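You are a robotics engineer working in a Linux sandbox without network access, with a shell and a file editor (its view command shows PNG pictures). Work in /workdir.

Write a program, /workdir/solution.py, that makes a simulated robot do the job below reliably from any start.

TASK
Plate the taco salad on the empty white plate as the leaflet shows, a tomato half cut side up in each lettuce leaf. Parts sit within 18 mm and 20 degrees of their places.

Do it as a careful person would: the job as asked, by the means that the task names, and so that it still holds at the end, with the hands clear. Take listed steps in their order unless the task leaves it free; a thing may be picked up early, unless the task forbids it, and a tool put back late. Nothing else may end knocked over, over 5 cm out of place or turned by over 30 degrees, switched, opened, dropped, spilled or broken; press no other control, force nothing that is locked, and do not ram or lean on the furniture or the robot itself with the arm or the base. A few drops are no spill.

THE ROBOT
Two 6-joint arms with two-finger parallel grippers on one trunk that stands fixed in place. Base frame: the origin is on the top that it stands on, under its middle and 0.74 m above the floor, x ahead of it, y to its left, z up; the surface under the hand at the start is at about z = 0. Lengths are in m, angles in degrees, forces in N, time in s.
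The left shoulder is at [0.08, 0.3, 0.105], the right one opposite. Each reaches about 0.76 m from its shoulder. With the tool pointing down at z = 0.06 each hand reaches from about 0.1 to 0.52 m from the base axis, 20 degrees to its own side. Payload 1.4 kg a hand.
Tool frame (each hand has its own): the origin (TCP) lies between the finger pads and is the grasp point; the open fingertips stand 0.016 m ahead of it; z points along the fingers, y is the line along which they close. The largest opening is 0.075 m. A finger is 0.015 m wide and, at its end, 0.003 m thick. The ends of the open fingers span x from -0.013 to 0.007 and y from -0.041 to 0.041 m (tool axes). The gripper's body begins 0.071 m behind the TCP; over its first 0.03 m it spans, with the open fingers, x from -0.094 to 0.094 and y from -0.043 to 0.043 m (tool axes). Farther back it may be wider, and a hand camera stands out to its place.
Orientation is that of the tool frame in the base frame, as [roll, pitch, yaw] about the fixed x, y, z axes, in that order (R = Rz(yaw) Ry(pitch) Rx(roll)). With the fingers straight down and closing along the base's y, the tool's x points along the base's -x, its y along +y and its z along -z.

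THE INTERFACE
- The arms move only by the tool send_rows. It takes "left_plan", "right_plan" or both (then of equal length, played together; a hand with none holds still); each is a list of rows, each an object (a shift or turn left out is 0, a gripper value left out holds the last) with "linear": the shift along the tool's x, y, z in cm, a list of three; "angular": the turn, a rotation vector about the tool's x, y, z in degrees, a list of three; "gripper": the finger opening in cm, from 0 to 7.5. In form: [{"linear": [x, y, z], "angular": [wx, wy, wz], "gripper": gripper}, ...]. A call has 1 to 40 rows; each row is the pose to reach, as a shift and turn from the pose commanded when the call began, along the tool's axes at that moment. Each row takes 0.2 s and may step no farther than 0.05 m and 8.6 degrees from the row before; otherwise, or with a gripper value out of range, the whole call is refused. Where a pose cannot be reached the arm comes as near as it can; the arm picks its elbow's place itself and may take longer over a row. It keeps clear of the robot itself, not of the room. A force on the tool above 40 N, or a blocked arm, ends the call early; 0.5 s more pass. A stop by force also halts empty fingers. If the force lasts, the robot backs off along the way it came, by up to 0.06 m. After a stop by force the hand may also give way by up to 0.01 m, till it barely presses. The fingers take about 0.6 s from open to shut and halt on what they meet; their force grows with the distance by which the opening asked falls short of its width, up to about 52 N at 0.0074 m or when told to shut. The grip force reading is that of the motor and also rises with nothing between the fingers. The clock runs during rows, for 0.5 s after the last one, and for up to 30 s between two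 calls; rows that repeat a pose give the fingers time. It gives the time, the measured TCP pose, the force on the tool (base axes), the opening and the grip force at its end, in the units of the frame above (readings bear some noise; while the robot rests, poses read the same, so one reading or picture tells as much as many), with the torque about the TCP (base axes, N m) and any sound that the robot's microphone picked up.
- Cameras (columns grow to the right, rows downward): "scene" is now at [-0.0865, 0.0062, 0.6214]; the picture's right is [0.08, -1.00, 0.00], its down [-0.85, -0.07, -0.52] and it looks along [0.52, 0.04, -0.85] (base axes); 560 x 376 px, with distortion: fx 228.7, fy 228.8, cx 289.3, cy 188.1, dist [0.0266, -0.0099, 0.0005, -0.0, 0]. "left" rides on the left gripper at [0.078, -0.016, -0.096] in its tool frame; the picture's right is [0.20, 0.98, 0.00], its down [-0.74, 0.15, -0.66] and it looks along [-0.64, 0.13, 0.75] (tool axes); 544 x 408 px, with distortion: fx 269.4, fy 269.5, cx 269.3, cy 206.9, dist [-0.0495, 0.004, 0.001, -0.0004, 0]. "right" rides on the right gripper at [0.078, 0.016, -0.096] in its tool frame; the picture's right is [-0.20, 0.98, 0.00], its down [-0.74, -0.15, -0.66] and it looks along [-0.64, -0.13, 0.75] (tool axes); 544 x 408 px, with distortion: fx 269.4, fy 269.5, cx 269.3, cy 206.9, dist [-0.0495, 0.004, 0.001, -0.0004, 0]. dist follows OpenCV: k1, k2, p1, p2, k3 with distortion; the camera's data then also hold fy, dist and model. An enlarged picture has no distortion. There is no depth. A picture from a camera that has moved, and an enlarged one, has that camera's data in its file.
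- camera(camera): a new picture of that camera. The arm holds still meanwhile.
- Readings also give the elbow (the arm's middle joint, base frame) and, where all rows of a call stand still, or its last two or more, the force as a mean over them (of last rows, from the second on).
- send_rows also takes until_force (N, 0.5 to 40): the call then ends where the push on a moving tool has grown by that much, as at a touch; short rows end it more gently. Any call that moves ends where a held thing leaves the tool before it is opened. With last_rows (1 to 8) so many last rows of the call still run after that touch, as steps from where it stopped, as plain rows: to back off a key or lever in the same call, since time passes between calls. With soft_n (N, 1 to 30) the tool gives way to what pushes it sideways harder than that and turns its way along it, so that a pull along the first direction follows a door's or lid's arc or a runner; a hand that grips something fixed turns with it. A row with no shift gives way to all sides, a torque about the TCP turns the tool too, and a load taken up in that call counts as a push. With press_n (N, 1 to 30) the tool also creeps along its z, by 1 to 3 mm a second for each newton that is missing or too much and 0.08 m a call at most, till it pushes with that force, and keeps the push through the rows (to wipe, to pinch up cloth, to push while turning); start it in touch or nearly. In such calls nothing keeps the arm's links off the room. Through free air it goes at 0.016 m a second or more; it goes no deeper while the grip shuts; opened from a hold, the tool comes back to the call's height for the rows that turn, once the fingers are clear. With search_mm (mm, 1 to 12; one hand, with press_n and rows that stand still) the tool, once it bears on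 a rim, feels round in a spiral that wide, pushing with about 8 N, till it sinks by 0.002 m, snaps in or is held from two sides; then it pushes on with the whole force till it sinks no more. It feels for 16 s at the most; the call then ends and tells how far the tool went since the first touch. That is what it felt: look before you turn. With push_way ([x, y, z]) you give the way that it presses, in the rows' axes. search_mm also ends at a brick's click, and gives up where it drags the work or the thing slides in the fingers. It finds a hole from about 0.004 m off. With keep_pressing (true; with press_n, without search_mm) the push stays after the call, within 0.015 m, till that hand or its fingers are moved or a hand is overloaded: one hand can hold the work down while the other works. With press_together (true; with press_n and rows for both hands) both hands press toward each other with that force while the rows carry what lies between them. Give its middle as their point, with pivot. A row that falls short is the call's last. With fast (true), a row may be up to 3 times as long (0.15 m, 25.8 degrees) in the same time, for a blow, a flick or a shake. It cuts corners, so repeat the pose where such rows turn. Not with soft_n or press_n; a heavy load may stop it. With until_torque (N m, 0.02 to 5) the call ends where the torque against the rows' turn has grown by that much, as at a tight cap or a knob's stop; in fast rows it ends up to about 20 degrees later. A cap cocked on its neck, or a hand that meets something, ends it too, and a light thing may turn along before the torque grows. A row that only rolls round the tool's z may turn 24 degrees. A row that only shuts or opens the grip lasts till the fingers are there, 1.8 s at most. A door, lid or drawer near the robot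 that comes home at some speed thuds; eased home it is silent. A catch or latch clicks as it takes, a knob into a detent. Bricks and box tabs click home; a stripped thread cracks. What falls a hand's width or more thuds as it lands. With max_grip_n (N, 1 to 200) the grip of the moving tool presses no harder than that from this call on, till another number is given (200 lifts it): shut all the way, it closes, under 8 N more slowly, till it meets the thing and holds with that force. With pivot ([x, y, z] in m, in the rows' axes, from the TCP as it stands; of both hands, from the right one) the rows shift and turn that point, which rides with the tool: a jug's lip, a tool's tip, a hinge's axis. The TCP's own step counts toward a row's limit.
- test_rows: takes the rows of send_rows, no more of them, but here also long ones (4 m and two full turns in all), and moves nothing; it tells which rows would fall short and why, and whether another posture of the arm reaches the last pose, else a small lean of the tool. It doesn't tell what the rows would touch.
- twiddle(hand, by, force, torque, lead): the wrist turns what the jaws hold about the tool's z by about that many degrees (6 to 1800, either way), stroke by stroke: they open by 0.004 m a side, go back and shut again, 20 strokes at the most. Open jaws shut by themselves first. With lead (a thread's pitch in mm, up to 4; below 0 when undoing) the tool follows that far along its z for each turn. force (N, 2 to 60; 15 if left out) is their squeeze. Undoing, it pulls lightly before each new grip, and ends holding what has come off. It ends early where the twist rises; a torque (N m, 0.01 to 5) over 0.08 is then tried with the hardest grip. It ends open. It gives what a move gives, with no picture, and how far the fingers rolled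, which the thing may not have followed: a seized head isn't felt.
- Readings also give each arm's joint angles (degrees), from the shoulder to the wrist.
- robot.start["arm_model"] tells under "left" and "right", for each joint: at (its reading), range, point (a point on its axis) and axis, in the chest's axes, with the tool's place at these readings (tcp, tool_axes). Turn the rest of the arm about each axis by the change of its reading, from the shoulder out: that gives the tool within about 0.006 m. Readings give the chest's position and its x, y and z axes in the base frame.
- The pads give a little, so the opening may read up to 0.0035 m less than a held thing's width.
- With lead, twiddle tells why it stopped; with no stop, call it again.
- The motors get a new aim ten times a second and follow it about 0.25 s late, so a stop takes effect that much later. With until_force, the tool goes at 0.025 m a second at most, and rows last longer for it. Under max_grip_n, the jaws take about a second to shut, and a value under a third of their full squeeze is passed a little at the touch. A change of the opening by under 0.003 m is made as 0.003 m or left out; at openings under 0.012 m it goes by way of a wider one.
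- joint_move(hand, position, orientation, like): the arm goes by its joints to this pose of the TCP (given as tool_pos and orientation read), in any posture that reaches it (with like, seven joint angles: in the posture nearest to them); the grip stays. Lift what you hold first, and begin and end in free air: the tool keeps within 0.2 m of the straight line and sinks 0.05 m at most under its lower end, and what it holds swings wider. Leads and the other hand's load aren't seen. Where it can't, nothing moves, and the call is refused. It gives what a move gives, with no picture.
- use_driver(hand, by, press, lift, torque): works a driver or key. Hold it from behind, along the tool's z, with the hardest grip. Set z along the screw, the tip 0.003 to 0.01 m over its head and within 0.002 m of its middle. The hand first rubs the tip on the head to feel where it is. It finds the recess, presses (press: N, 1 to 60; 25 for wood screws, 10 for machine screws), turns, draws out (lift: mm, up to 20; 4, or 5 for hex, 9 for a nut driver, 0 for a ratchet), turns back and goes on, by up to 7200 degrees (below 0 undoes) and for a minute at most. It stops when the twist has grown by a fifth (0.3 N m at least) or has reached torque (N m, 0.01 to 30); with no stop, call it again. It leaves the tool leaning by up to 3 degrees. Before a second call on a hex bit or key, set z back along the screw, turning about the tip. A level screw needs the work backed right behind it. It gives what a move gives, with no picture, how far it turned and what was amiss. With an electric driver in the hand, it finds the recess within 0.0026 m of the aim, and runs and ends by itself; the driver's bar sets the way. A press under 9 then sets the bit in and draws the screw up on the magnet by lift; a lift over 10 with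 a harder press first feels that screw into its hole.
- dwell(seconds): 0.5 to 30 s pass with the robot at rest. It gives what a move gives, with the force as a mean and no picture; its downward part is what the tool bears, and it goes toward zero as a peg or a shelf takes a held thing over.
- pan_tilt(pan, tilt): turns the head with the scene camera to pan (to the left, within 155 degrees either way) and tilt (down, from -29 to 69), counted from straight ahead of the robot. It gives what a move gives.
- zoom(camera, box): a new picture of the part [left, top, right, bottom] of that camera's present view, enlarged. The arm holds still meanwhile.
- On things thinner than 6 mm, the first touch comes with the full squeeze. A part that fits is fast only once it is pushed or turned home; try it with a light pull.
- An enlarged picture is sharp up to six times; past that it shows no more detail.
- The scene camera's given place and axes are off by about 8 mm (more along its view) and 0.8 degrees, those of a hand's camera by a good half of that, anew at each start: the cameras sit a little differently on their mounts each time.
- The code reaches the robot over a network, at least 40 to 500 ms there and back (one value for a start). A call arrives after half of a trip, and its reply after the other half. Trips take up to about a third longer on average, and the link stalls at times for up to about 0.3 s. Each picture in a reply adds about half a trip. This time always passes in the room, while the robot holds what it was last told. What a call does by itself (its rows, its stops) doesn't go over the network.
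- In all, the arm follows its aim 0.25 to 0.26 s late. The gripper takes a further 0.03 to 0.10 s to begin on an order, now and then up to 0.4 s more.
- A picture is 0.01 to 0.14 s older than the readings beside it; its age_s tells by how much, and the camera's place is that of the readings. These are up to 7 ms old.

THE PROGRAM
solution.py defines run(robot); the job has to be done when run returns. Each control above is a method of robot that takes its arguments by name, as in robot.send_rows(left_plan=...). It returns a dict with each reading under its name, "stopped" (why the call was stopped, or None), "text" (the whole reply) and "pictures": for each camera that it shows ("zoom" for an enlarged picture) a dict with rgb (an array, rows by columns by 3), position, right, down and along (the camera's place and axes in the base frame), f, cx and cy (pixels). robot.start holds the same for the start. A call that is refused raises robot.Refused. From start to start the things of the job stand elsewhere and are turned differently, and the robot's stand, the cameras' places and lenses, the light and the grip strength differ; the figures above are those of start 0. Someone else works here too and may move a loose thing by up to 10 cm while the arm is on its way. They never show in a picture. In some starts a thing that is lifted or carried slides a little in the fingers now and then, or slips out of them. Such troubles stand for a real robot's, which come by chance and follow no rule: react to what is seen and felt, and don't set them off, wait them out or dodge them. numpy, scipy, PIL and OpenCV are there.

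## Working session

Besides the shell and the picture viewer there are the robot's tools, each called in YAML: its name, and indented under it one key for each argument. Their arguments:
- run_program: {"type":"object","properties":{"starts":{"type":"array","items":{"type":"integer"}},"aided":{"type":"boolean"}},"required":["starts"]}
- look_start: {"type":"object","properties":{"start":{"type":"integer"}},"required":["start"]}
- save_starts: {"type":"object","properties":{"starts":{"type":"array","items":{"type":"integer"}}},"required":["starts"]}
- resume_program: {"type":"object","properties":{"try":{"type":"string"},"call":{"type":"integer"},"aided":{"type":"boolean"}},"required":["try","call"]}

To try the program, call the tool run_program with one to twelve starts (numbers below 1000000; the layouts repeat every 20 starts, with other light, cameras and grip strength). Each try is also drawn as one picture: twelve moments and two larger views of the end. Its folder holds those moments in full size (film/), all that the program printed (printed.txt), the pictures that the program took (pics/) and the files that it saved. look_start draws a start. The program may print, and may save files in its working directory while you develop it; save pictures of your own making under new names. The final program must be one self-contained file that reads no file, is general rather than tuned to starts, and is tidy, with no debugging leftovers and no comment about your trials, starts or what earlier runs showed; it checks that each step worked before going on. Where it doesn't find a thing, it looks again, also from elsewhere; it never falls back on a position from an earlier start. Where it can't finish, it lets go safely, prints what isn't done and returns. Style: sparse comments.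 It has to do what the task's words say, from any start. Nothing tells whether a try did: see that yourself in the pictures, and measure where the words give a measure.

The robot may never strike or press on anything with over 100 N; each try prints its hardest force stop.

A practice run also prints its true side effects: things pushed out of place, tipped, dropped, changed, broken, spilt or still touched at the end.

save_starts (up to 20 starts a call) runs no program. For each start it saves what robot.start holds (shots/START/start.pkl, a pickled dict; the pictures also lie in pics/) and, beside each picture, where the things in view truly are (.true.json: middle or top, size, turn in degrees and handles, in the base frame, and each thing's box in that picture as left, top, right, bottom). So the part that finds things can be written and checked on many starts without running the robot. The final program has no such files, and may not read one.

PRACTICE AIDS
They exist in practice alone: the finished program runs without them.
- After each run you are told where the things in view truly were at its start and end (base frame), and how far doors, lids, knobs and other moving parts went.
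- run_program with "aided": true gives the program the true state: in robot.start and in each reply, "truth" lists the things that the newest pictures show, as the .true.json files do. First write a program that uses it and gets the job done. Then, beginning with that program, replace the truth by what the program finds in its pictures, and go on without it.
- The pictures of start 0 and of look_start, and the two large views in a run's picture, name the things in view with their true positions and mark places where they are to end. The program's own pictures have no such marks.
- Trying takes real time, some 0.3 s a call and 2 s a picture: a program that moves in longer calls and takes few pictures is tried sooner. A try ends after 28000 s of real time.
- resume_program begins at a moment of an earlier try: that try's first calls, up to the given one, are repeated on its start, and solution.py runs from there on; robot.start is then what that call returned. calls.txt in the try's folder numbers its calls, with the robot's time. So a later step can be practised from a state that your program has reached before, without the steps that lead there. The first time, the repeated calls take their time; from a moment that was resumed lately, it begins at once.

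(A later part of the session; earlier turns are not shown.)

```bash
cd /workdir && cat src/f_plan.py src/e_table.py
```

```text
# ---------------------------------------------------------------- planning

# The leaflet's steps: each part with its bearing from the plate's middle, counted from the far side.
STEPS = [[('bowl', None)],
         [('leaf', 0), ('leaf', 68), ('leaf', -68)],
         [('tomato', 0), ('tomato', 68), ('tomato', -68)],
         [('sour cream', -156), ('salsa', 156)],
         [('lime', 115), ('lime', -115)]]
CIRCLE = 0.091
FACING = {'bowl': -90 * DEG, 'leaf': 90 * DEG, 'lime': -90 * DEG}
PERIOD = {'bowl': 45 * DEG, 'leaf': 180 * DEG, 'lime': 360 * DEG}
FOOTPRINT = {'bowl': (0.059, 0.059), 'leaf': (0.0425, 0.023), 'lime': (0.023, 0.014), 'tomato': (0.0155, 0.0155),
             'salsa': (0.0225, 0.0225), 'sour cream': (0.0225, 0.0225)}
# Width between the fingers, squeeze, and how far the part may lean when it is set down.
HOLDS = {'bowl': (0.005, 12, 0), 'leaf': (0.046, 4, 12), 'lime': (0.042, 4, 8), 'tomato': (0.031, 4, 28),
         'salsa': (0.045, 8, 3), 'sour cream': (0.045, 8, 3)}
NEVER = 1e3


def grasps(kind):
    """Tool poses in the part's frame, by style and spin; those of one style differ by the part's symmetry."""
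    def grasp(spin, roll, pitch, point, depth):
        R = rot_z(spin * DEG) @ rot([roll * DEG, 0, 0]) @ rot([0, pitch * DEG, 0]) @ DOWN
        return pose(R, point + R @ [0.002, 0, depth - 0.016])

    pitches = (-30, -20, -10, 0, 10, 20, 30)
    if kind == 'bowl':
        return np.array([[grasp(valley + side * 90, side * roll, pitch, heading(valley * DEG) * 0.0485 + 0.019 * UP, 0.008)]
                         for valley in np.arange(22.5, 360, 45) for side in (-1, 1)
                         for roll in (10, 20, 28) for pitch in pitches])
    if kind == 'lime':
        return np.array([[grasp(spin, roll, pitch, np.array([0, -0.0045, -0.004]), 0.004)]
                         for spin in (-90, 90) for roll in (-5, 0, 5) for pitch in (-55, -45, *pitches, 45, 55)])
    if kind == 'leaf':
        return np.array([[grasp(spin, roll, pitch, 0.01 * UP, 0.013) for spin in (0, 180)]
                         for roll in (-8, 0, 8) for pitch in pitches])
    if kind == 'tomato':
        return np.array([[grasp(spin, roll, pitch, 0.007 * UP, 0.0095) for spin in range(0, 360, 15)]
                         for roll in (-10, 0, 10) for pitch in (-50, -40, *pitches, 40, 50)])
    return np.array([[grasp(spin, roll, pitch, 0.005 * UP, 0.011) for spin in range(0, 360, 15)]
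                     for roll in (-4, 0, 4) for pitch in pitches])


GRASPS = {kind: grasps(kind) for kind in STOCK}


class Planner:
    """Chooses grasps and set-down poses that the arms reach with room to spare."""

    def __init__(self, table, arms):
        self.table, self.arms, self.failed = table, arms, []
        self.feet = [arm.chain.base for arm in arms]

    def clearance(self, points, part, around, shift=0.0):
        """How far these sets of points stay from all but this part; around is the pose that it has or gets."""
        table = self.table
        points = points - shift
        x, y, z = np.moveaxis(apply(inv(table.leaflet), points), -1, 0)
        least = np.maximum(0.48 * z - 0.88 * x - 0.012, np.abs(y) - 0.22)
        least = np.minimum(least, 2 * (np.hypot(points[..., 0], points[..., 1]) - 0.05))
        for foot in self.feet:
            aside = np.linalg.norm(points[..., :2] - foot[:2], axis=-1) - 0.068
            least = np.minimum(least, 2 * np.maximum(aside, z - 0.17))
        out = np.linalg.norm(points[..., :2] - table.plate[:2], axis=-1)
        least = np.minimum(least, np.maximum(np.abs(out - 0.142) - 0.004, z - 0.022))
        for other in table.parts:
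            if other is not part and gap(other.T, around) < 0.26:
                a, b = FOOTPRINT[other.kind]
                x, y, _ = np.moveaxis((points - other.T[:3, 3]) @ rot_z(yaw_of(other.T)), -1, 0)
                size = np.hypot(x / a, y / b) + 1e-6
                aside = (size - 1) * size / (np.hypot(x / a ** 2, y / b ** 2) + 1e-6)
                if part and part.kind == 'tomato' and holds(other, around):
                    aside = np.abs(aside) - 0.002
                least = np.minimum(least, np.maximum(aside, z - other.points[:, 2].max()))
        return least.min(-1)

    def hand_room(self, tools, opening, part, around, shift=0.0):
        points = np.vstack([finger_points(opening, -1), finger_points(opening, 1), BODY])
        points = apply(tools, np.vstack([points, points[:80:2] - 0.025 * UP]))
        return np.minimum(self.clearance(points, part, around, shift), points[:, 80:80 + len(BODY), 2].min(1) - 0.015)

    def costs(self, arm, tools, extra, opening, part, around, level, wanted, shift=0.0):
        """The cost of each tool pose, from its reach, its tilt and the room round the hand."""
        slack = arm.slack(tools)[1]
        tips = apply(tools, np.array([[x, side * opening / 2, 0.016] for x in (-0.006, 0.005) for side in (-1, 1)]))
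        cost = (extra + (np.arccos(-tools[:, 2, 2].clip(-1, 1)) / (22 * DEG)) ** 2 + NEVER * (slack < 0)
                + np.maximum(0, 1 - slack / (6 * DEG)) ** 2
                + (np.maximum(0, level + 0.003 - tips[..., 2].min(1)) / 0.002) ** 2)
        order = np.argsort(cost)
        cost[order[600:]] += NEVER
        order = order[cost[order] < NEVER]
        if len(order):
            room = self.hand_room(tools[order], opening, part, around, shift)
            cost[order] += (np.maximum(0, wanted - room) / 0.0025) ** 2
        return cost

    def set_down(self, arm, part, grasp, target, free, keep=None):
        """The cheapest way to stand the part on the target with this grasp: its cost and the tool's pose."""
        kind, (width, _, lean) = part.kind, HOLDS[part.kind]
        period = 15 * DEG if free or kind not in PERIOD else PERIOD[kind]
        spins = wrap(np.arange(round(2 * np.pi / period)) * period)
        leans = np.vstack([[0, 0, 0], *(ring(lean * DEG * share, 0, count=8) for share in (0.5, 1) if lean)])
        nudges = np.zeros((1, 3))
        if kind in ('leaf', 'lime') and not free:
            nudges = np.vstack([nudges, ring(0.0035, 0, count=8)]) @ target[:3, :3].T
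        level = apply(target, SHAPES[kind])[:, 2].min()
        poses = resting(kind, pose(rot(leans) @ (target[:3, :3] @ rot_z(spins))[:, None], target[:3, 3]), level)
        poses = shifted(poses[:, :, None], nudges)
        extra = ({'bowl': 1.5, 'lime': 1.0}.get(kind, 0) * np.sqrt(np.abs(spins))[:, None, None] * (2 if kind == 'bowl' else 1)
                 + 1.5 * (np.linalg.norm(leans, axis=1)[:, None] / (max(lean, 1) * DEG)) ** 2
                 + 0.7 * nudges.any(1)).ravel()
        tools = poses.reshape(-1, 4, 4) @ grasp
        cost = self.costs(arm, tools, extra + turn_from(keep, tools), width + 0.007, part, target, level, 0.005)
        return cost.min(), tools[cost.argmin()]

    def transfer(self, arm, part, target, free=False, shift=0.0, keep=None):
        """The cheapest way for this arm to bring the part to the target: its cost and the tool's pose at the pick."""
        styles = GRASPS[part.kind]
        tools = (part.T @ styles).reshape(-1, 4, 4)
        extra = turn_from(keep, tools) + sum(3 * np.exp(-(turn_from(T, tools) / 0.4) ** 2)
                                             for T in self.failed if gap(T, part.T) < 0.07)
        if part.kind == 'bowl':
            lean = np.abs((styles[:, 0, :3, 1] @ UP)) / DEG
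            extra = extra + 1.0 * (styles[:, 0, 0, 3] > 0) + ((lean - 10) / 10) ** 2
        picks = self.costs(arm, tools, extra, HOLDS[part.kind][0] + 0.011, part, part.T,
                           part.points[:, 2].min(), 0.006, shift).reshape(styles.shape[:2])
        best = (NEVER, None)
        for style in np.argsort(picks.min(1)):
            if picks[style].min() < best[0]:
                grasp = styles[style, picks[style].argmin()]
                cost = picks[style].min() + self.set_down(arm, part, grasp, target, free)[0]
                if cost < best[0]:
                    best = (cost, part.T @ grasp)
        return best

    def halfway(self, part, target):
        """A free spot that both arms reach, before the plate or on it."""
        table = self.table
        grid = np.array([[x, y, 0.0] for x in np.arange(-0.3, 0.11, 0.015) for y in np.arange(-0.15, 0.151, 0.015)])
        size, out = max(FOOTPRINT[part.kind]), np.linalg.norm(grid, axis=1)
        keep = (out < 0.125 - min(FOOTPRINT[part.kind]) - 0.005) | (out > 0.15 + size) & (grid[:, 0] < 0)
        spots, on_plate = apply(table.layout, grid[keep]), out[keep] < 0.13
        room = np.array([min([gap(other.T, pose(p=spot)) - max(FOOTPRINT[other.kind]) for other in table.parts
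                              if other is not part] + [np.linalg.norm(spot) - 0.08]) for spot in spots])
        far = np.max([np.abs(np.linalg.norm(spots - arm.chain.base, axis=1) - 0.32) for arm in self.arms], 0)
        cost = (far / 0.08) ** 2 + (np.maximum(0, size + 0.03 - room) / 0.015) ** 2 + 1.0 * on_plate
        best = cost.argmin()
        return resting(part.kind, pose(target[:3, :3], spots[best]), FLOOR * on_plate[best])

    def route(self, arm, part, start, end):
        """Poses that carry the part low, and round the bowl, from above one tool pose to above another."""
        grasp = inv(part.T) @ start
        stops = [start, end]
        for bowl in (other for other in self.table.parts if other.kind == 'bowl' and other is not part):
            direct = arm.between(start, end)
            if np.linalg.norm(direct[:, :2, 3] - bowl.T[:2, 3], axis=1).min() < 0.08:
                ways = np.array([start[:2, 3], end[:2, 3], arm.chain.base[:2]]) - bowl.T[:2, 3]
                way = [1, 1, 0.2] @ (ways / np.linalg.norm(ways, axis=1, keepdims=True))
                stops.insert(1, pose(direct[40, :3, :3], bowl.T[:3, 3] + 0.13 * np.r_[way / np.linalg.norm(way), 0]))
        shape = apply(inv(grasp), SHAPES[part.kind][::4])
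        for height in (0.04, 0.052, 0.075):
            raised = [shifted(T, UP * (height - apply(T, shape)[:, 2].min())) for T in stops]
            path = arm.leaned(np.concatenate([arm.between(A, B)[2::3] for A, B in zip(raised, raised[1:])]))
            if all(min(self.clearance(apply(T, shape), part, T), self.hand_room(T[None], arm.width, part, T)[0]) > 0.007
                   for T in path):
                break
        return raised


# --------------------------------------------------------------- the table

STOCK = {'bowl': 1, 'salsa': 1, 'sour cream': 1, 'leaf': 3, 'lime': 2, 'tomato': 3}
SEEDS = {'bowl': ('green', 300, 0.04), 'salsa': ('ripe', 350, 0.03), 'sour cream': ('blue', 100, 0.027),
         'leaf': ('leafy', 700, 0.018), 'lime': ('leafy', 300, 0.016), 'tomato': ('scarlet', 130, 0.015)}
TIPPING = {'bowl': 0.08, 'salsa': 0.08, 'sour cream': 0.08, 'leaf': 0.12, 'lime': 0.15, 'tomato': 0.4}
TILES = [[(0, 1), (0, -1), (-0.7, -1), (-0.7, 1), (-1, 0)], [(0, -2), (0, 2), (-1, -2), (-1, 2), (1, -1.5), (1, 1.5)]]
LEAF_FLOOR = 0.003


class Part:
    def __init__(self, kind, T, doubt=0.0):
        self.kind, self.T, self.doubt, self.stops = kind, T, doubt, 0
        self.seen, self.verdict = None, (0.0, 0.0)  #D

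    @property
    def points(self):
        return apply(self.T, SHAPES[self.kind])

    def surroundings(self, margin):
        return np.vstack([self.points + step for step in ring(margin, 0, count=4)])


def tipping_cost(kind, tilt):
    usual = tilt / TIPPING[kind]
    if kind == 'tomato':
        return np.interp(tilt / DEG, (0, 58, 75, 160, 175), (0, 0.02, 0.15, 0.15, 0.06))
    return 0.008 * np.minimum(usual, 4) + (0 if kind == 'lime' else 0.05 * np.maximum(usual - 4, 0) ** 2)


def mirrored(T, eye):
    """The other pose of a tomato half that has the same outline: its cut face turned toward the eye, or away."""
    face = apply(T, 0.008 * UP)
    sight = (face - eye) / np.linalg.norm(face - eye)
    axis = T[:3, 2] - 2 * (T[:3, 2] @ sight) * sight
    other = pose(rot(swing(axis)), face - 0.008 * axis)
    rise = Part('tomato', other).points[:, 2].min() - Part('tomato', T).points[:, 2].min()
    return shifted(other, -rise * sight / sight[2])


def holds(leaf, T):
    return leaf.kind == 'leaf' and np.linalg.norm(apply(inv(leaf.T), T[:3, 3])[:2] / (0.036, 0.018)) < 1


def resting(kind, T, level):
    """The poses T, raised or lowered till the part stands on this level."""
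    return shifted(T, np.multiply.outer(level - apply(T, SHAPES[kind])[..., 2].min(-1), UP))


class Table:
    """What is known of the things on the table."""

    def __init__(self, head):
        self.head, self.parts = head, []
        self.plate = self.leaflet = self.facing = None

    @property
    def layout(self):
        return pose(rot_z(self.facing), self.plate)

    def on_plate(self, T):
        return gap(T, pose(p=self.plate)) < 0.135

    def missing(self):
        return [kind for kind, count in STOCK.items() if sum(part.kind == kind for part in self.parts) < count]

    def level(self, matcher, kind, T):
        """The height of what a part stands on, and how unsure that is."""
        if self.on_plate(T):
            return FLOOR + LEAF_FLOOR * (kind == 'tomato' and any(holds(part, T) for part in self.parts)), 0.002
        if kind in ('bowl', 'salsa', 'sour cream'):
            return 0.004, 0.004
        around = apply(T, SHAPES[kind] * [1.3, 1.3, 0]) * [1, 1, 0]
        pale = (matcher.at('white', pose(), around) > 0).sum()
        wood = (matcher.at('wood', pose(), around) > 0).sum()
        return (BOARD if pale > 2 * wood else 0.0), (0.002 if min(pale, wood) < 0.1 * (pale + wood) else 0.004)

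    def fit(self, matcher, kind, T, reach, lean=np.eye(3)):
        """The pose of a standing part near T, and the verdict on it. It has this lean unless another fits far better."""
        eye = matcher.view.T[:3, 3]
        matcher.hide([part for part in self.parts if not holds(part, T) and not holds(Part(kind, T), part.T)
                      and 0.03 < gap(part.T, T) < 0.16
                      and np.linalg.norm(part.T[:3, 3] - eye) < np.linalg.norm(T[:3, 3] - eye)])
        start = T

        def cost(poses):
            rise = apply(poses, SHAPES[kind][::3])[..., 2].min(1) - level
            astray = np.linalg.norm(poses[:, :2, 3] - start[:2, 3], axis=1) / (2 * reach)
            return (matcher.misfit(kind, poses) + 0.02 * (rise / unsure) ** 2 + 0.01 * astray ** 2
                    + tipping_cost(kind, tilt_of(poses)))

        tip = TIPPING[kind]
        level, unsure = self.level(matcher, kind, T)
        T = search(cost, T, [reach, reach, 0.002, tip, tip, 0.2], 12)
        level, unsure = self.level(matcher, kind, T)
        guesses = [T, mirrored(T, eye)] if kind == 'tomato' and tilt_of(T) > 0.4 else [T]
        fits = np.array([search(cost, guess, [0.002, 0.002, 0.002, tip / 2, tip / 2, 0.05], 10) for guess in guesses])
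        tipped = fits[cost(fits).argmin()]
        plain = pose(lean @ rot_z(yaw_of(tipped)), tipped[:3, 3])
        plain = search(cost, resting(kind, plain, level), [0.003, 0.003, 0.002, 0, 0, 0.08], 9)
        costs = cost(np.array([plain, tipped]))
        self.gain = costs[0] - costs[1], tilt_of(tipped)  #D
        T = plain if costs[0] < costs[1] + (0.11 if kind == 'leaf' else 0.07) else tipped
        return T, matcher.verdict(kind, T)

    def track(self, matcher, part, reach, close=False):
        """Finds a known part again near where it was. Tells whether it is there; None if the view doesn't show."""
        matcher.hide([])
        if matcher.in_sight(part.kind, part.T) < 0.3:
            return None
        keep_lean = close and part.kind != 'tomato'
        T, verdict = self.fit(matcher, part.kind, part.T, reach, rot(swing(part.T[:3, 2]) * keep_lean))
        share, expected = matcher.in_sight(part.kind, T), matcher.in_sight(part.kind, part.T)
        part.verdict = verdict, share  #D
        if verdict < 1 and (share > 0.75 or share > 0.45 and (close or gap(T, part.T) > 0.008)):
            part.T = T
            return True
        gone = expected > 0.3 and matcher.verdict(part.kind, part.T) > 1.6 and (verdict > 1.3 or share < 0.3)
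        return False if gone else None

    def possible(self, spot):
        ahead, aside, _ = apply(inv(self.leaflet), spot)
        return (ahead < 0 or abs(aside) > 0.26) and 0.06 < np.linalg.norm(spot[:2]) < 0.9 and spot[0] > -0.05

    def detect(self, matchers):
        """Adds the missing parts that show in these views, keeping the best matches of each kind."""
        for kind in self.missing():
            known = len(self.parts)
            room = STOCK[kind] - sum(part.kind == kind for part in self.parts)
            for matcher in matchers * 2 if kind in ('leaf', 'lime', 'tomato') else matchers:
                for spots in self.unexplained(matcher, kind):
                    self.try_at(matcher, kind, spots)
            self.parts[known:] = sorted(self.parts[known:], key=lambda part: part.doubt)[:room]

    def unexplained(self, matcher, kind):
        """For each patch of this kind's colour that no known part covers, its middle and its thickest spot."""
        name, least, height = SEEDS[kind]
        mask = filled(grown(matcher.masks[name], 0.001 * matcher.scale))
        for part in self.parts:
            if part.kind != 'leaf' or kind != 'tomato':
                mask &= ~grown(matcher.view.cover(part.points), 0.003 * matcher.scale)
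        for blob in blobs(mask, least * 1e-6 * matcher.scale ** 2):
            thickest = np.unravel_index(depth_inside(blob).argmax(), blob.shape)[::-1]
            spots = matcher.view.on_level([np.argwhere(blob).mean(0)[::-1], thickest], height)
            if self.possible(spots[0]) and (kind, thickest) not in matcher.tried:
                matcher.tried.add((kind, thickest))
                yield spots

    def try_at(self, matcher, kind, spots):
        turns = rot_z(np.arange(24) * 15 * DEG)
        if kind == 'tomato':
            turns = np.concatenate([turns[::2] @ rot([tip, 0, 0]) for tip in (0.0, 0.8, 1.6, 3.0)])
        offsets = np.vstack([ring(radius, 0, count=8) for radius in (0.001, 0.006, 0.013, 0.025)])
        if kind == 'bowl':
            spots = spots - 0.007 * UP
        poses = pose(turns[:, None, None], spots[:, None] + offsets).reshape(-1, 4, 4)
        poses = resting(kind, poses, 0.005)
        matcher.hide([])
        scores = matcher.misfit(kind, poses)
        if scores.min() < 0.85:
            T, verdict = self.fit(matcher, kind, poses[scores.argmin()], 0.005)
            log('  try', kind, T[:3, 3] * 1e3, round(scores.min(), 2), round(verdict, 2), round(matcher.in_sight(kind, T), 2), level=2)  #D
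            whole = (np.abs(matcher.view.project(Part(kind, T).points) / matcher.view.size - 0.5) < 0.5).all()
            if verdict < 0.9 and whole and matcher.in_sight(kind, T) > 0.3:
                twins = [part for part in self.parts if gap(part.T, T) < 0.02 and (kind, part.kind) != ('tomato', 'leaf')]
                if not twins:
                    self.parts.append(Part(kind, T, verdict))
                    self.parts[-1].verdict = verdict, 1  #D
                elif twins[0].kind == kind and verdict < twins[0].doubt:
                    twins[0].T, twins[0].doubt = T, verdict

    def follow_plate(self, view):
        """Takes the plate's place from this view, and with it that of what lies on it. Gives how far it has moved."""
        plate = find_plate(view)
        if plate is None:
            return 0.0
        moved = np.linalg.norm(plate - self.plate)
        for part in self.parts:
            if moved > 0.006 and self.on_plate(part.T):
                part.T = shifted(part.T, plate - self.plate)
        self.plate = plate
        return moved

    def survey(self):
        """Looks at all parts from the head, and searches the table for those that aren't where they were."""
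        self.follow_plate(self.head.look())
        waiting = sorted(self.parts, key=lambda part: part.T[0, 3])
        centres, matchers = [self.plate], []
        while centres:
            centre = centres.pop()
            near = [part for part in waiting if gap(part.T, pose(p=centre)) < 0.2]
            points = [part.surroundings(0.03) for part in near]
            view = self.head.zoom(np.vstack(points + [ring(0.165, 0.02) + centre] * (centre is self.plate)))
            if centre is self.plate:
                self.follow_plate(view)
            matcher = Matcher(view, centre)
            for part in near:
                waiting.remove(part)
                if self.track(matcher, part, 0.005) is False:
                    log('  lost', part.kind, part.T[:3, 3] * 1e3, part.verdict)  #D
                    self.parts.remove(part)
            matchers.append(matcher)
            centres = [part.T[:3, 3] for part in waiting[:1]]
        for tiles in TILES:
            if self.missing():
                centres = apply(self.layout, np.array([[0.03 + 0.24 * ahead, 0.27 * aside, 0.02] for ahead, aside in tiles]))
                matchers += [Matcher(self.head.zoom(ring(0.2, 0) + centre), centre) for centre in centres]
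                self.detect(matchers)
```

```bash
cd /workdir && cat src/c_vision.py src/d_calib.py
```

```text
# ------------------------------------------------------------------ shapes

def lime_skin(along, arc):
    x, turn = (v.ravel() for v in np.meshgrid(along, arc))
    radius = 0.0245 * np.sqrt(1 - (x / 0.029) ** 2)
    normals = np.stack([x * 0.64, radius * np.cos(turn), radius * np.sin(turn)], 1)
    return np.stack([x, normals[:, 1] - 0.012, normals[:, 2] - 0.012], 1), normals / 0.024


def lime_flesh():
    side = np.array([[x, -0.012, z] for x in np.linspace(-0.016, 0.016, 5) for z in (-0.009, -0.002, 0.004)])
    ends = np.array([[x, y, z] for x in (-0.021, 0.021) for y, z in ((-0.009, -0.009), (-0.009, 0), (0, -0.009))])
    normals = [[0, -1, 0]] * len(side) + [[0, 0, -1]] * len(side) + (np.sign(ends) * [1, 0, 0]).tolist()
    return np.vstack([side, side[:, [0, 2, 1]], ends]), np.array(normals)


def patch(z, *radii):
    points = np.vstack([ring(radius, z, count=12) for radius in radii])
    return points, np.tile(UP, (len(points), 1))


def tomato_red():
    face, up = patch(0.008, 0.0135)
    skin = np.vstack([ring(np.cos(t), -np.sin(t), count=8) for t in (0.3, 0.7, 1.1)])
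    return np.vstack([face, 0.008 * UP + 0.0135 * skin]), np.vstack([up, skin])


RIM = ring(0.0548 + 0.0042 * np.cos(np.arange(80) * np.pi / 5), 0.0265, count=80)
POT = np.vstack([ring(0.0225, 0.015, count=24), ring(0.0215, -0.015, count=24)])
POT_LIPS = ring(0.0221, 0.015, count=32), ring(0.0194, 0.0148, count=32)
SHAPES = {
    'bowl': np.vstack([RIM, ring(0.047, 0.0), ring(0.032, -0.027)]),
    'leaf': np.vstack([ring(0.0424, 0.0103, 0.0231, 40), ring(0.037, -0.002, 0.0205, 24), ring(0.022, -0.0105, 0.012, 12)]),
    'tomato': np.vstack([ring(0.0153, 0.008, count=32)] + [ring(0.0146 * np.cos(t), 0.008 - 0.0164 * np.sin(t), count=20)
                                                            for t in (0.3, 0.6, 0.9, 1.2, 1.5)]),
    'sour cream': POT,
    'salsa': POT,
    'lime': np.vstack([lime_skin(np.linspace(-0.021, 0.021, 11), np.linspace(0, np.pi / 2, 8))[0],
                       [[-0.021, -0.012, -0.012], [0.021, -0.012, -0.012]]]),
}
OUTLINES = {'leaf': 'leafy', 'lime': 'leafy', 'tomato': 'ripe'}
LIPS = {'salsa': ('dark', 'ripe'), 'sour cream': ('blue', 'blue')}
MARKS = {
    'leaf': [('leafy', patch(0.002, 0.006, 0.015))],
    'lime': [('skin', lime_skin(np.linspace(-0.017, 0.017, 5), np.linspace(0.2, 1.37, 5))), ('flesh', lime_flesh())],
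    'tomato': [('core', patch(0.008, 0.0015)), ('red', tomato_red())],
    'salsa': [('black', patch(0.015, 0.0212)), ('ripe', patch(0.012, 0.006, 0.014))],
    'sour cream': [('blue', patch(0.015, 0.0212)), ('white', patch(0.012, 0.006, 0.014))],
}
LIMITS = {'bowl': 0.48, 'leaf': 0.28, 'lime': 0.2, 'tomato': 0.4, 'salsa': 0.36, 'sour cream': 0.28}


# ------------------------------------------------------------------ vision

WAYS = ring(1, 0, count=28)[:, :2].astype(np.float32)
RANDOM = np.random.default_rng(0)


def grown(mask, by):
    size = 2 * max(int(round(by)), 0) + 1
    return cv2.dilate(mask.astype(np.uint8), cv2.getStructuringElement(cv2.MORPH_ELLIPSE, (size, size))) > 0


def shrunk(mask, by):
    return ~grown(~mask, by)


def filled(mask):
    mask = mask.astype(np.uint8)
    contours = cv2.findContours(mask, cv2.RETR_EXTERNAL, cv2.CHAIN_APPROX_SIMPLE)[0]
    return cv2.drawContours(mask, contours, -1, 1, -1) > 0


def blobs(mask, least=1):
    count, labels, stats, _ = cv2.connectedComponentsWithStats(mask.astype(np.uint8))
    return [labels == i for i in range(1, count) if stats[i, cv2.CC_STAT_AREA] >= least]


def touching(mask, seeds):
    labels = cv2.connectedComponents(mask.astype(np.uint8))[1]
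    return np.isin(labels, labels[seeds & mask])


def depth_inside(mask):
    return cv2.distanceTransform(mask.astype(np.uint8), cv2.DIST_L2, cv2.DIST_MASK_PRECISE)


def blurred(field, sigma):
    return cv2.GaussianBlur(field.astype(np.float32), (0, 0), max(sigma, 0.5))


def sample(field, pixels):
    flat = pixels.reshape(-1, pixels.shape[-2], 2).astype(np.float32)
    return cv2.remap(field, flat, None, cv2.INTER_LINEAR, borderValue=np.nan).reshape(pixels.shape[:-1])


def colours(view, scale):
    """Masks of the colours that tell the things apart; scale is in pixels a metre."""
    balanced = blurred(view.rgb, 0.0003 * scale) / view.white.astype(np.float32)
    hue, sat, value = cv2.split(cv2.cvtColor(balanced, cv2.COLOR_RGB2HSV))
    hue = np.where(hue > 320, hue - 360, hue)
    green = (hue > np.where(sat > 0.55, 47, 57)) & (hue < 150) & (value > 0.1) & ~view.blocked
    green &= sat > np.interp(value, (0.3, 0.6), (0.38, 0.17))
    red = (hue < 24) & (sat > 0.55) & (value > 0.2) & ~view.blocked
    ripe = filled(touching(red | (hue < 19) & (sat > 0.24) & (value > 0.2) & ~view.blocked, red))
    pale = blurred(balanced[..., 2] / (balanced[..., 0] + 0.01), 0.0007 * scale)
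    skin = green & (sat > 0.7) & (hue > 72)
    return {
        'green': green,
        'leafy': filled(green | grown(touching(ripe, grown(green, 0.003 * scale)), 0.0015 * scale)),
        'skin': skin,
        'flesh': green & ~skin,
        'red': red,
        'ripe': ripe,
        'scarlet': red & (hue > 10.5) & (sat > 0.7),
        'core': shrunk(ripe, 0.001 * scale) & (pale > np.median(pale[red] if red.any() else 1) + 0.1),
        'blue': (hue > 190) & (hue < 250) & (sat > 0.25) & (value > 0.08),
        'dark': (balanced[..., 1] < 0.18) | ripe,
        'black': ~red & (value < 0.3),
        'meat': blurred(balanced[..., 1], 0.001 * scale) < 0.25,
        'white': (sat < 0.24) & (value > 0.3),
        'wood': (hue > 26) & (hue < 50) & (sat > 0.4),
    }


def search(cost, T, spread, rounds=18, count=160):
    """The cheapest pose near T, by drawing poses ever closer round the best ones."""
    mean, cover, spread = np.zeros(6), np.eye(6), np.array(spread)
    for _ in range(rounds):
        drawn = RANDOM.multivariate_normal(mean, cover, count, method='cholesky')
        best = drawn[np.argsort(cost(nudged(T, drawn * spread)))[:count // 8]]
        cover = 0.35 * cover + 0.65 * (best - mean).T @ (best - mean) / len(best) + 1e-8 * np.eye(6)
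        mean = best.mean(0)
    return nudged(T, mean * spread)


class Matcher:
    """Tells how badly poses of a part fit a view: 0 is a perfect fit, 1 is none."""

    def __init__(self, view, near):
        self.view, self.lenient, self.tried = view, False, set()
        self.scale = view.focal[0] / max((near - view.T[:3, 3]) @ view.T[:3, 2], 0.05)
        self.masks = colours(view, self.scale)
        red, green, blue = cv2.split(np.log(blurred(view.rgb, 0.0004 * self.scale) + 4))
        self.whole = {'tan': red - blue, 'light': red + green}
        self.hide([])

    def hide(self, parts):
        """Leaves out what these parts cover."""
        self.hidden, self.fields = self.view.blocked.copy(), {}
        for part in parts:
            self.hidden |= grown(self.view.cover(part.points), 0.001 * self.scale)

    def field(self, name):
        """The distance into a mask in metres; not a number where the view is blocked."""
        if name not in self.whole:
            mask = self.masks[name]
            signed = np.where(mask, depth_inside(mask) - 0.5, 0.5 - depth_inside(~mask)) / self.scale
            self.whole[name] = np.clip(signed, -1, 1)
        if name not in self.fields:
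            self.fields[name] = np.where(self.hidden, np.nan, self.whole[name]).astype(np.float32)
        return self.fields[name]

    def at(self, name, T, points):
        return sample(self.field(name), self.view.project(apply(T, points)))

    def eye(self, T):
        return (inv(T) @ self.view.T[:, 3])[:, :3]

    def mean(self, costs, weights=1.0):
        seen = np.isfinite(costs) * weights
        unseen = 0.3 + (0 if self.lenient else (weights - seen).sum(1))
        return ((np.nan_to_num(costs) * seen).sum(1) + 0.25 * unseen) / (seen.sum(1) + unseen)

    def in_sight(self, kind, T):
        """The share of the part that this view would show."""
        return np.isfinite(self.at('light', T, SHAPES[kind])).mean()

    def verdict(self, kind, T):
        """The misfit of what can be seen, in units of the most that a true match has."""
        self.lenient = True
        misfit = self.misfit(kind, T[None])[0]
        self.lenient = False
        return misfit / LIMITS[kind]

    def misfit(self, kind, T):
        if kind == 'bowl':
            return self.bowl_misfit(T)
        off, weights = self.lip_offsets(kind, T) if kind in LIPS else self.outline_offsets(kind, T)
        total = self.mean(np.tanh(np.hypot(off, 0.0003) / 0.003) - 0.1, weights)
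        for name, (points, normals) in MARKS[kind]:
            rays = self.eye(T)[:, None] - points
            facing = np.clip(3 * (rays * normals).sum(2) / np.linalg.norm(rays, axis=2) - 0.3, 0, 1)
            total += 0.25 * self.mean(0.5 - 0.5 * np.tanh(self.at(name, T, points) / 0.0007 + 0.5), facing)
        return total

    def outline_offsets(self, kind, T):
        pixels = self.view.project(apply(T, SHAPES[kind])).astype(np.float32)
        corners = np.take_along_axis(pixels, (pixels @ WAYS.T).argmax(1)[..., None], 1)
        sides = np.roll(corners, 1, 1) - corners
        lengths = np.tile(np.linalg.norm(sides, axis=2), 3) + 1e-6
        outline = np.hstack([corners + share * sides for share in (0.1, 0.5, 0.9)])
        return sample(self.field(OUTLINES[kind]), outline), lengths / lengths.mean(1, keepdims=True)

    def lip_offsets(self, kind, T):
        """A pot's lip shows its outer edge on the far side and its inner edge on the near side."""
        outer, inner = (self.at(name, T, points) for name, points in zip(LIPS[kind], POT_LIPS))
        towards = self.eye(T)[:, :2] / np.linalg.norm(self.eye(T)[:, :2], axis=1, keepdims=True)
        return np.where(towards @ POT_LIPS[0][:, :2].T > 0.007, inner, outer), 1.0

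    def bowl_misfit(self, T):
        eye = self.eye(T)[:, None]

        def open_to_view(points):
            crossing = points + (eye - points) * (0.0265 - points[:, 2:]) / (eye[..., 2:] - points[:, 2:])
            return np.clip((0.052 - np.linalg.norm(crossing[..., :2], axis=2)) / 0.004, 0, 1)

        filling = np.vstack([ring(radius, 0.003, count=24) for radius in (0.024, 0.034, 0.041)])
        lettuce = filling[:48][filling[:48, 0] > 0.004] + 0.009 * UP
        meat = filling[filling[:, 0] < -0.008] + 0.002 * UP
        inside = lambda name, points: 0.5 + 0.5 * np.tanh(self.at(name, T, points) / 0.002)
        total = 0.3 * self.mean(np.abs(open_to_view(lettuce) - inside('green', lettuce)))
        total += 0.3 * self.mean(np.abs(open_to_view(meat) - inside('meat', meat)))
        total += 0.3 * self.mean(np.maximum(inside('meat', RIM), inside('green', RIM)))
        if self.lenient:
            total += 0.4 * np.maximum(self.mean(1 - inside('meat', meat), open_to_view(meat)) - 0.4, 0)
        pixels = self.view.project(apply(T, RIM))
        along = np.roll(pixels, -1, 1) - np.roll(pixels, 1, 1)
        across = along[..., ::-1] * [-1, 1] * self.scale / (np.linalg.norm(along, axis=2, keepdims=True) + 1e-9)
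        beside = lambda name, by: sample(self.field(name), pixels + across * by)
        step = sum(beside('tan', -by) - beside('tan', by) for by in (0.0015, 0.004))
        ridge = 2 * beside('light', 0) - beside('light', 0.0025) - beside('light', -0.0025)
        rays = eye - RIM
        skyline = np.clip(2.5 - (rays[..., :2] * RIM[:, :2]).sum(2) / (0.011 * rays[..., 2]), 0, 1)
        total += 0.3 * self.mean(0.5 - 0.5 * np.tanh(step / 0.6), skyline)
        return total + 0.3 * self.mean(0.5 - 0.5 * np.tanh(ridge / 0.6))


# ------------------------------------------------ plate, leaflet, calibration

FLOOR, BOARD = 0.006, 0.007
PLATE_RIM = ring(0.146, 0.0225, count=144)
SHEET = np.array([[0.0, 0.21, 0.003], [0.0, -0.21, 0.003], [0.146, -0.21, 0.266], [0.146, 0.21, 0.266]])
FINGERTIPS = np.array([[0.004, -0.0397, 0.016], [0.004, 0.0397, 0.016]])


def best_on_grid(score, centre, steps, counts):
    axes = [c + s * np.arange(-n, n + 1) for c, s, n in zip(centre, steps, counts)]
    grid = np.stack(np.meshgrid(*axes), -1).reshape(-1, len(axes))
    scores = np.concatenate([score(part) for part in np.array_split(grid, len(grid) // 4000 + 1)])
    return grid[scores.argmax()], scores.max()


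def woodiness(view):
    """High on wood, low on china; not a number on food and on the robot's dark parts."""
    red, green, blue = cv2.split(cv2.GaussianBlur(view.rgb.astype(np.float32), (0, 0), 0.8))
    other = (np.maximum(red, blue) < 45) | (green > 1.1 * red) | (red > 2.2 * green)
    return np.where(grown(other, 2) | view.blocked, np.nan, (red - blue) / (red + blue + 10))


def rim_edges(view, T, plate, reach):
    """Points of the plate's rim, with where they show in the picture and the edge's normal there."""
    points = (PLATE_RIM + plate)[(PLATE_RIM + plate - T[:3, 3]) @ T[:3, 2] > 0.04]
    pixels = view.project(points, T)
    along = view.project(points + np.cross(UP, points - plate) * 0.01, T) - pixels
    normals = along[:, ::-1] * [-1, 1] / (np.linalg.norm(along, axis=1, keepdims=True) + 1e-9)
    steps = np.arange(-reach - 1.25, reach + 1.3, 0.25)
    profile = sample(woodiness(view), pixels[:, None] + steps[:, None] * normals[:, None])
    rise = np.nan_to_num(profile[:, 10:] - profile[:, :-10])
    found = rise.max(1) > 0.12
    return points[found] - plate, (pixels + steps[rise.argmax(1) + 5, None] * normals)[found], normals[found]


def rim_misfit(view, T, plate, edges):
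    points, pixels, normals = edges
    return ((view.project(points + plate, T) - pixels) * normals).sum(1)


def find_plate(view):
    """The plate's middle on the table, or None."""
    field = woodiness(view)

    def score(spots):
        inner, outer = (sample(field, view.project(np.c_[spots, np.zeros(len(spots))][:, None]
                                                   + ring(r, 0.0225, count=36))) for r in (0.138, 0.154))
        return np.nan_to_num(np.clip(outer - inner, -0.2, 0.2)).mean(1)

    xy, strength = best_on_grid(score, (0.36, 0.0), (0.006, 0.006), (48, 64))
    if strength < 0.08:
        return None
    scale = view.focal[0] / np.linalg.norm(view.T[:3, 3] - [*xy, 0])
    for reach in (0.012 * scale, 0.005 * scale):
        edges = rim_edges(view, view.T, np.r_[xy, 0], reach)
        xy = least_squares(lambda p: rim_misfit(view, view.T, np.r_[p, 0], edges), xy, loss='soft_l1').x
    return np.r_[xy, 0] if len(edges[0]) > 50 else None


def find_leaflet(view, plate):
    """The pose of the middle of the leaflet's foot, with x away from the reader, or None."""
    blue = np.log(cv2.GaussianBlur(view.rgb[..., 2].astype(np.float32), (0, 0), 0.8) + 5)
    sides = np.roll(SHEET, -1, 0) - SHEET
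    outline = (SHEET + np.linspace(0.05, 0.95, 12)[:, None, None] * sides).reshape(-1, 3)
    inward = np.tile(np.roll(sides / np.linalg.norm(sides, axis=1, keepdims=True), -1, 0), (12, 1))

    def contrast(rows, band):
        turn = rot_z(rows[:, 2])
        T = pose(turn, plate) @ pose(rot(np.outer(rows[:, 3], [0, 1, 0])), rows[:, :3] * [1, 1, 0])
        inner, outer = (sample(blue, view.project(apply(T, outline + side * band * inward))) for side in (1, -1))
        return np.nan_to_num(np.tanh((inner - outer) / 0.35)).mean(1)

    best, _ = best_on_grid(lambda rows: contrast(rows, 0.01),
                           (0.2, 0, 0, 0), (0.012, 0.015, 4 * DEG, 0), (11, 11, 18, 0))
    for step in (0.004, 0.002, 0.001):
        best, strength = best_on_grid(lambda rows: contrast(rows, 0.003 + step), best,
                                      step * np.array([1, 1, 4, 5]), (5, 4, 4, 3))
    return pose(rot_z(best[2]), plate) @ pose(p=best[:3] * [1, 1, 0]) if strength > 0.45 else None


def table_direction(view, near):
    """The direction square to the table's long edges, close to this one."""
    wood = colours(view, 300)['wood']
    edge = view.on_level(np.argwhere(wood & ~shrunk(wood, 1))[:, ::-1], 0)
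    angles = near + np.arange(-7, 7.1, 0.25) * DEG
    counts = np.array([[np.histogram(edge @ way, np.arange(-1 + phase, 1 + phase - 0.003, 0.006))[0]
                        for phase in (0, 0.002, 0.004)] for way in heading(angles)])
    return angles[(counts ** 3).sum((1, 2)).argmax()]


def fingertips(view, T):
    """Where the tips of the open fingers show against the plate, given the camera's pose in the tool frame."""
    grey = cv2.GaussianBlur(view.rgb.max(2).astype(np.float32), (0, 0), 0.7)
    tips = np.full((2, 2), np.nan)
    for tip, (u, v) in zip(tips, view.project(FINGERTIPS, T).astype(int)):
        window = grey[v - 35:v + 50, u - 35:u + 35]
        dark = window < (np.percentile(window, 3) + np.median(window)) / 2 - 0.1 * np.median(window)
        fingers = [blob for blob in blobs(dark, 60) if blob[-1].any() and not blob[0].any()]
        if fingers:
            rows, columns = np.nonzero(max(fingers, key=np.sum))
            tip[:] = columns[rows <= rows.min() + 2].mean() + u - 35, rows.min() - 0.5 + v - 35
    return tips


def match_rim(view, plate, tcp, spread, reaches):
    """The plate's rim in a hand's picture, and the shift and turn of the hand that explain it."""
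    def moved(x):
        return nudged(pose(p=tcp), x) @ pose(p=-tcp) @ view.T

    x, spread = np.zeros(6), np.repeat(spread, 3)
    for reach in reaches:
        edges = rim_edges(view, moved(x), plate, reach)
        x = least_squares(lambda x: np.r_[rim_misfit(view, moved(x), plate, edges) / 3, x / spread / 3], x,
                          loss='cauchy', f_scale=max(reach / 15, 0.25), x_scale=spread, ftol=1e-3).x
    return edges, x


def plate_colour(view, plate):
    inside = view.cover(ring(0.1, FLOOR) + plate)
    bright = view.rgb.max(2) > 0.7 * np.percentile(view.rgb.max(2)[inside], 80)
    return np.median(view.rgb[inside & bright], 0)


def calibrate(head, rounds):
    """Fits the joints' offsets and the cameras' seats to the plate's rim and the fingertips.

    A round is an arm, its views of the plate with the poses read, and a view from the head."""
    data = []
    for arm, shots, overview in rounds:
        plate = find_plate(overview)
        tips = np.nanmedian([fingertips(view, inv(read) @ view.given) for view, read in shots], 0)
        data.append((plate, tips, rim_edges(overview, overview.T, plate, 0.005 * overview.focal[0] / 0.7),
                     [match_rim(view, plate, read[:3, 3], (0.02, 0.15), (45, 30, 20, 10, 5, 3))[0]
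                      for view, read in shots]))
    spread = np.r_[[0.006] * 3, [0.01] * 3, np.tile(np.r_[[0.1] * 2, [0.035] * 6, [0.004] * 3, [0.007] * 3], len(rounds))]

    def misfit(x):
        result = [x / spread]
        for (arm, shots, overview), (plate, tips, rim, edges), y in zip(rounds, data, x[6:].reshape(-1, 14)):
            plate, seat = plate + [y[0], y[1], 0], nudged(arm.mount, y[8:]) @ inv(arm.mount)
            T = nudged(head.view.given, x[:6]) @ inv(head.view.given) @ overview.given
            result.append(rim_misfit(overview, T, plate, rim) * 60 / overview.focal[0])
            for (view, read), seen in zip(shots, edges):
                T = arm.true_pose(read, y[2:8]) @ seat @ inv(read) @ view.given
                result.append(rim_misfit(view, T, plate, seen) * 0.1)
            result.append(np.nan_to_num(view.project(FINGERTIPS, seat @ inv(read) @ view.given) - tips).ravel())
        return np.concatenate(result)

    fit = least_squares(misfit, np.zeros(len(spread)), x_scale=spread, loss='soft_l1', ftol=1e-4)
    head.seat = inv(head.view.given) @ nudged(head.view.given, fit.x[:6])
    for (arm, _, _), y in zip(rounds, fit.x[6:].reshape(-1, 14)):
        arm.offsets, arm.seat = y[2:8], nudged(arm.mount, y[8:]) @ inv(arm.mount)
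    log('calibration', [(np.degrees(y[2:8]), y[8:11] * 1e3) for y in fit.x[6:].reshape(-1, 14)], fit.cost)  #D
```

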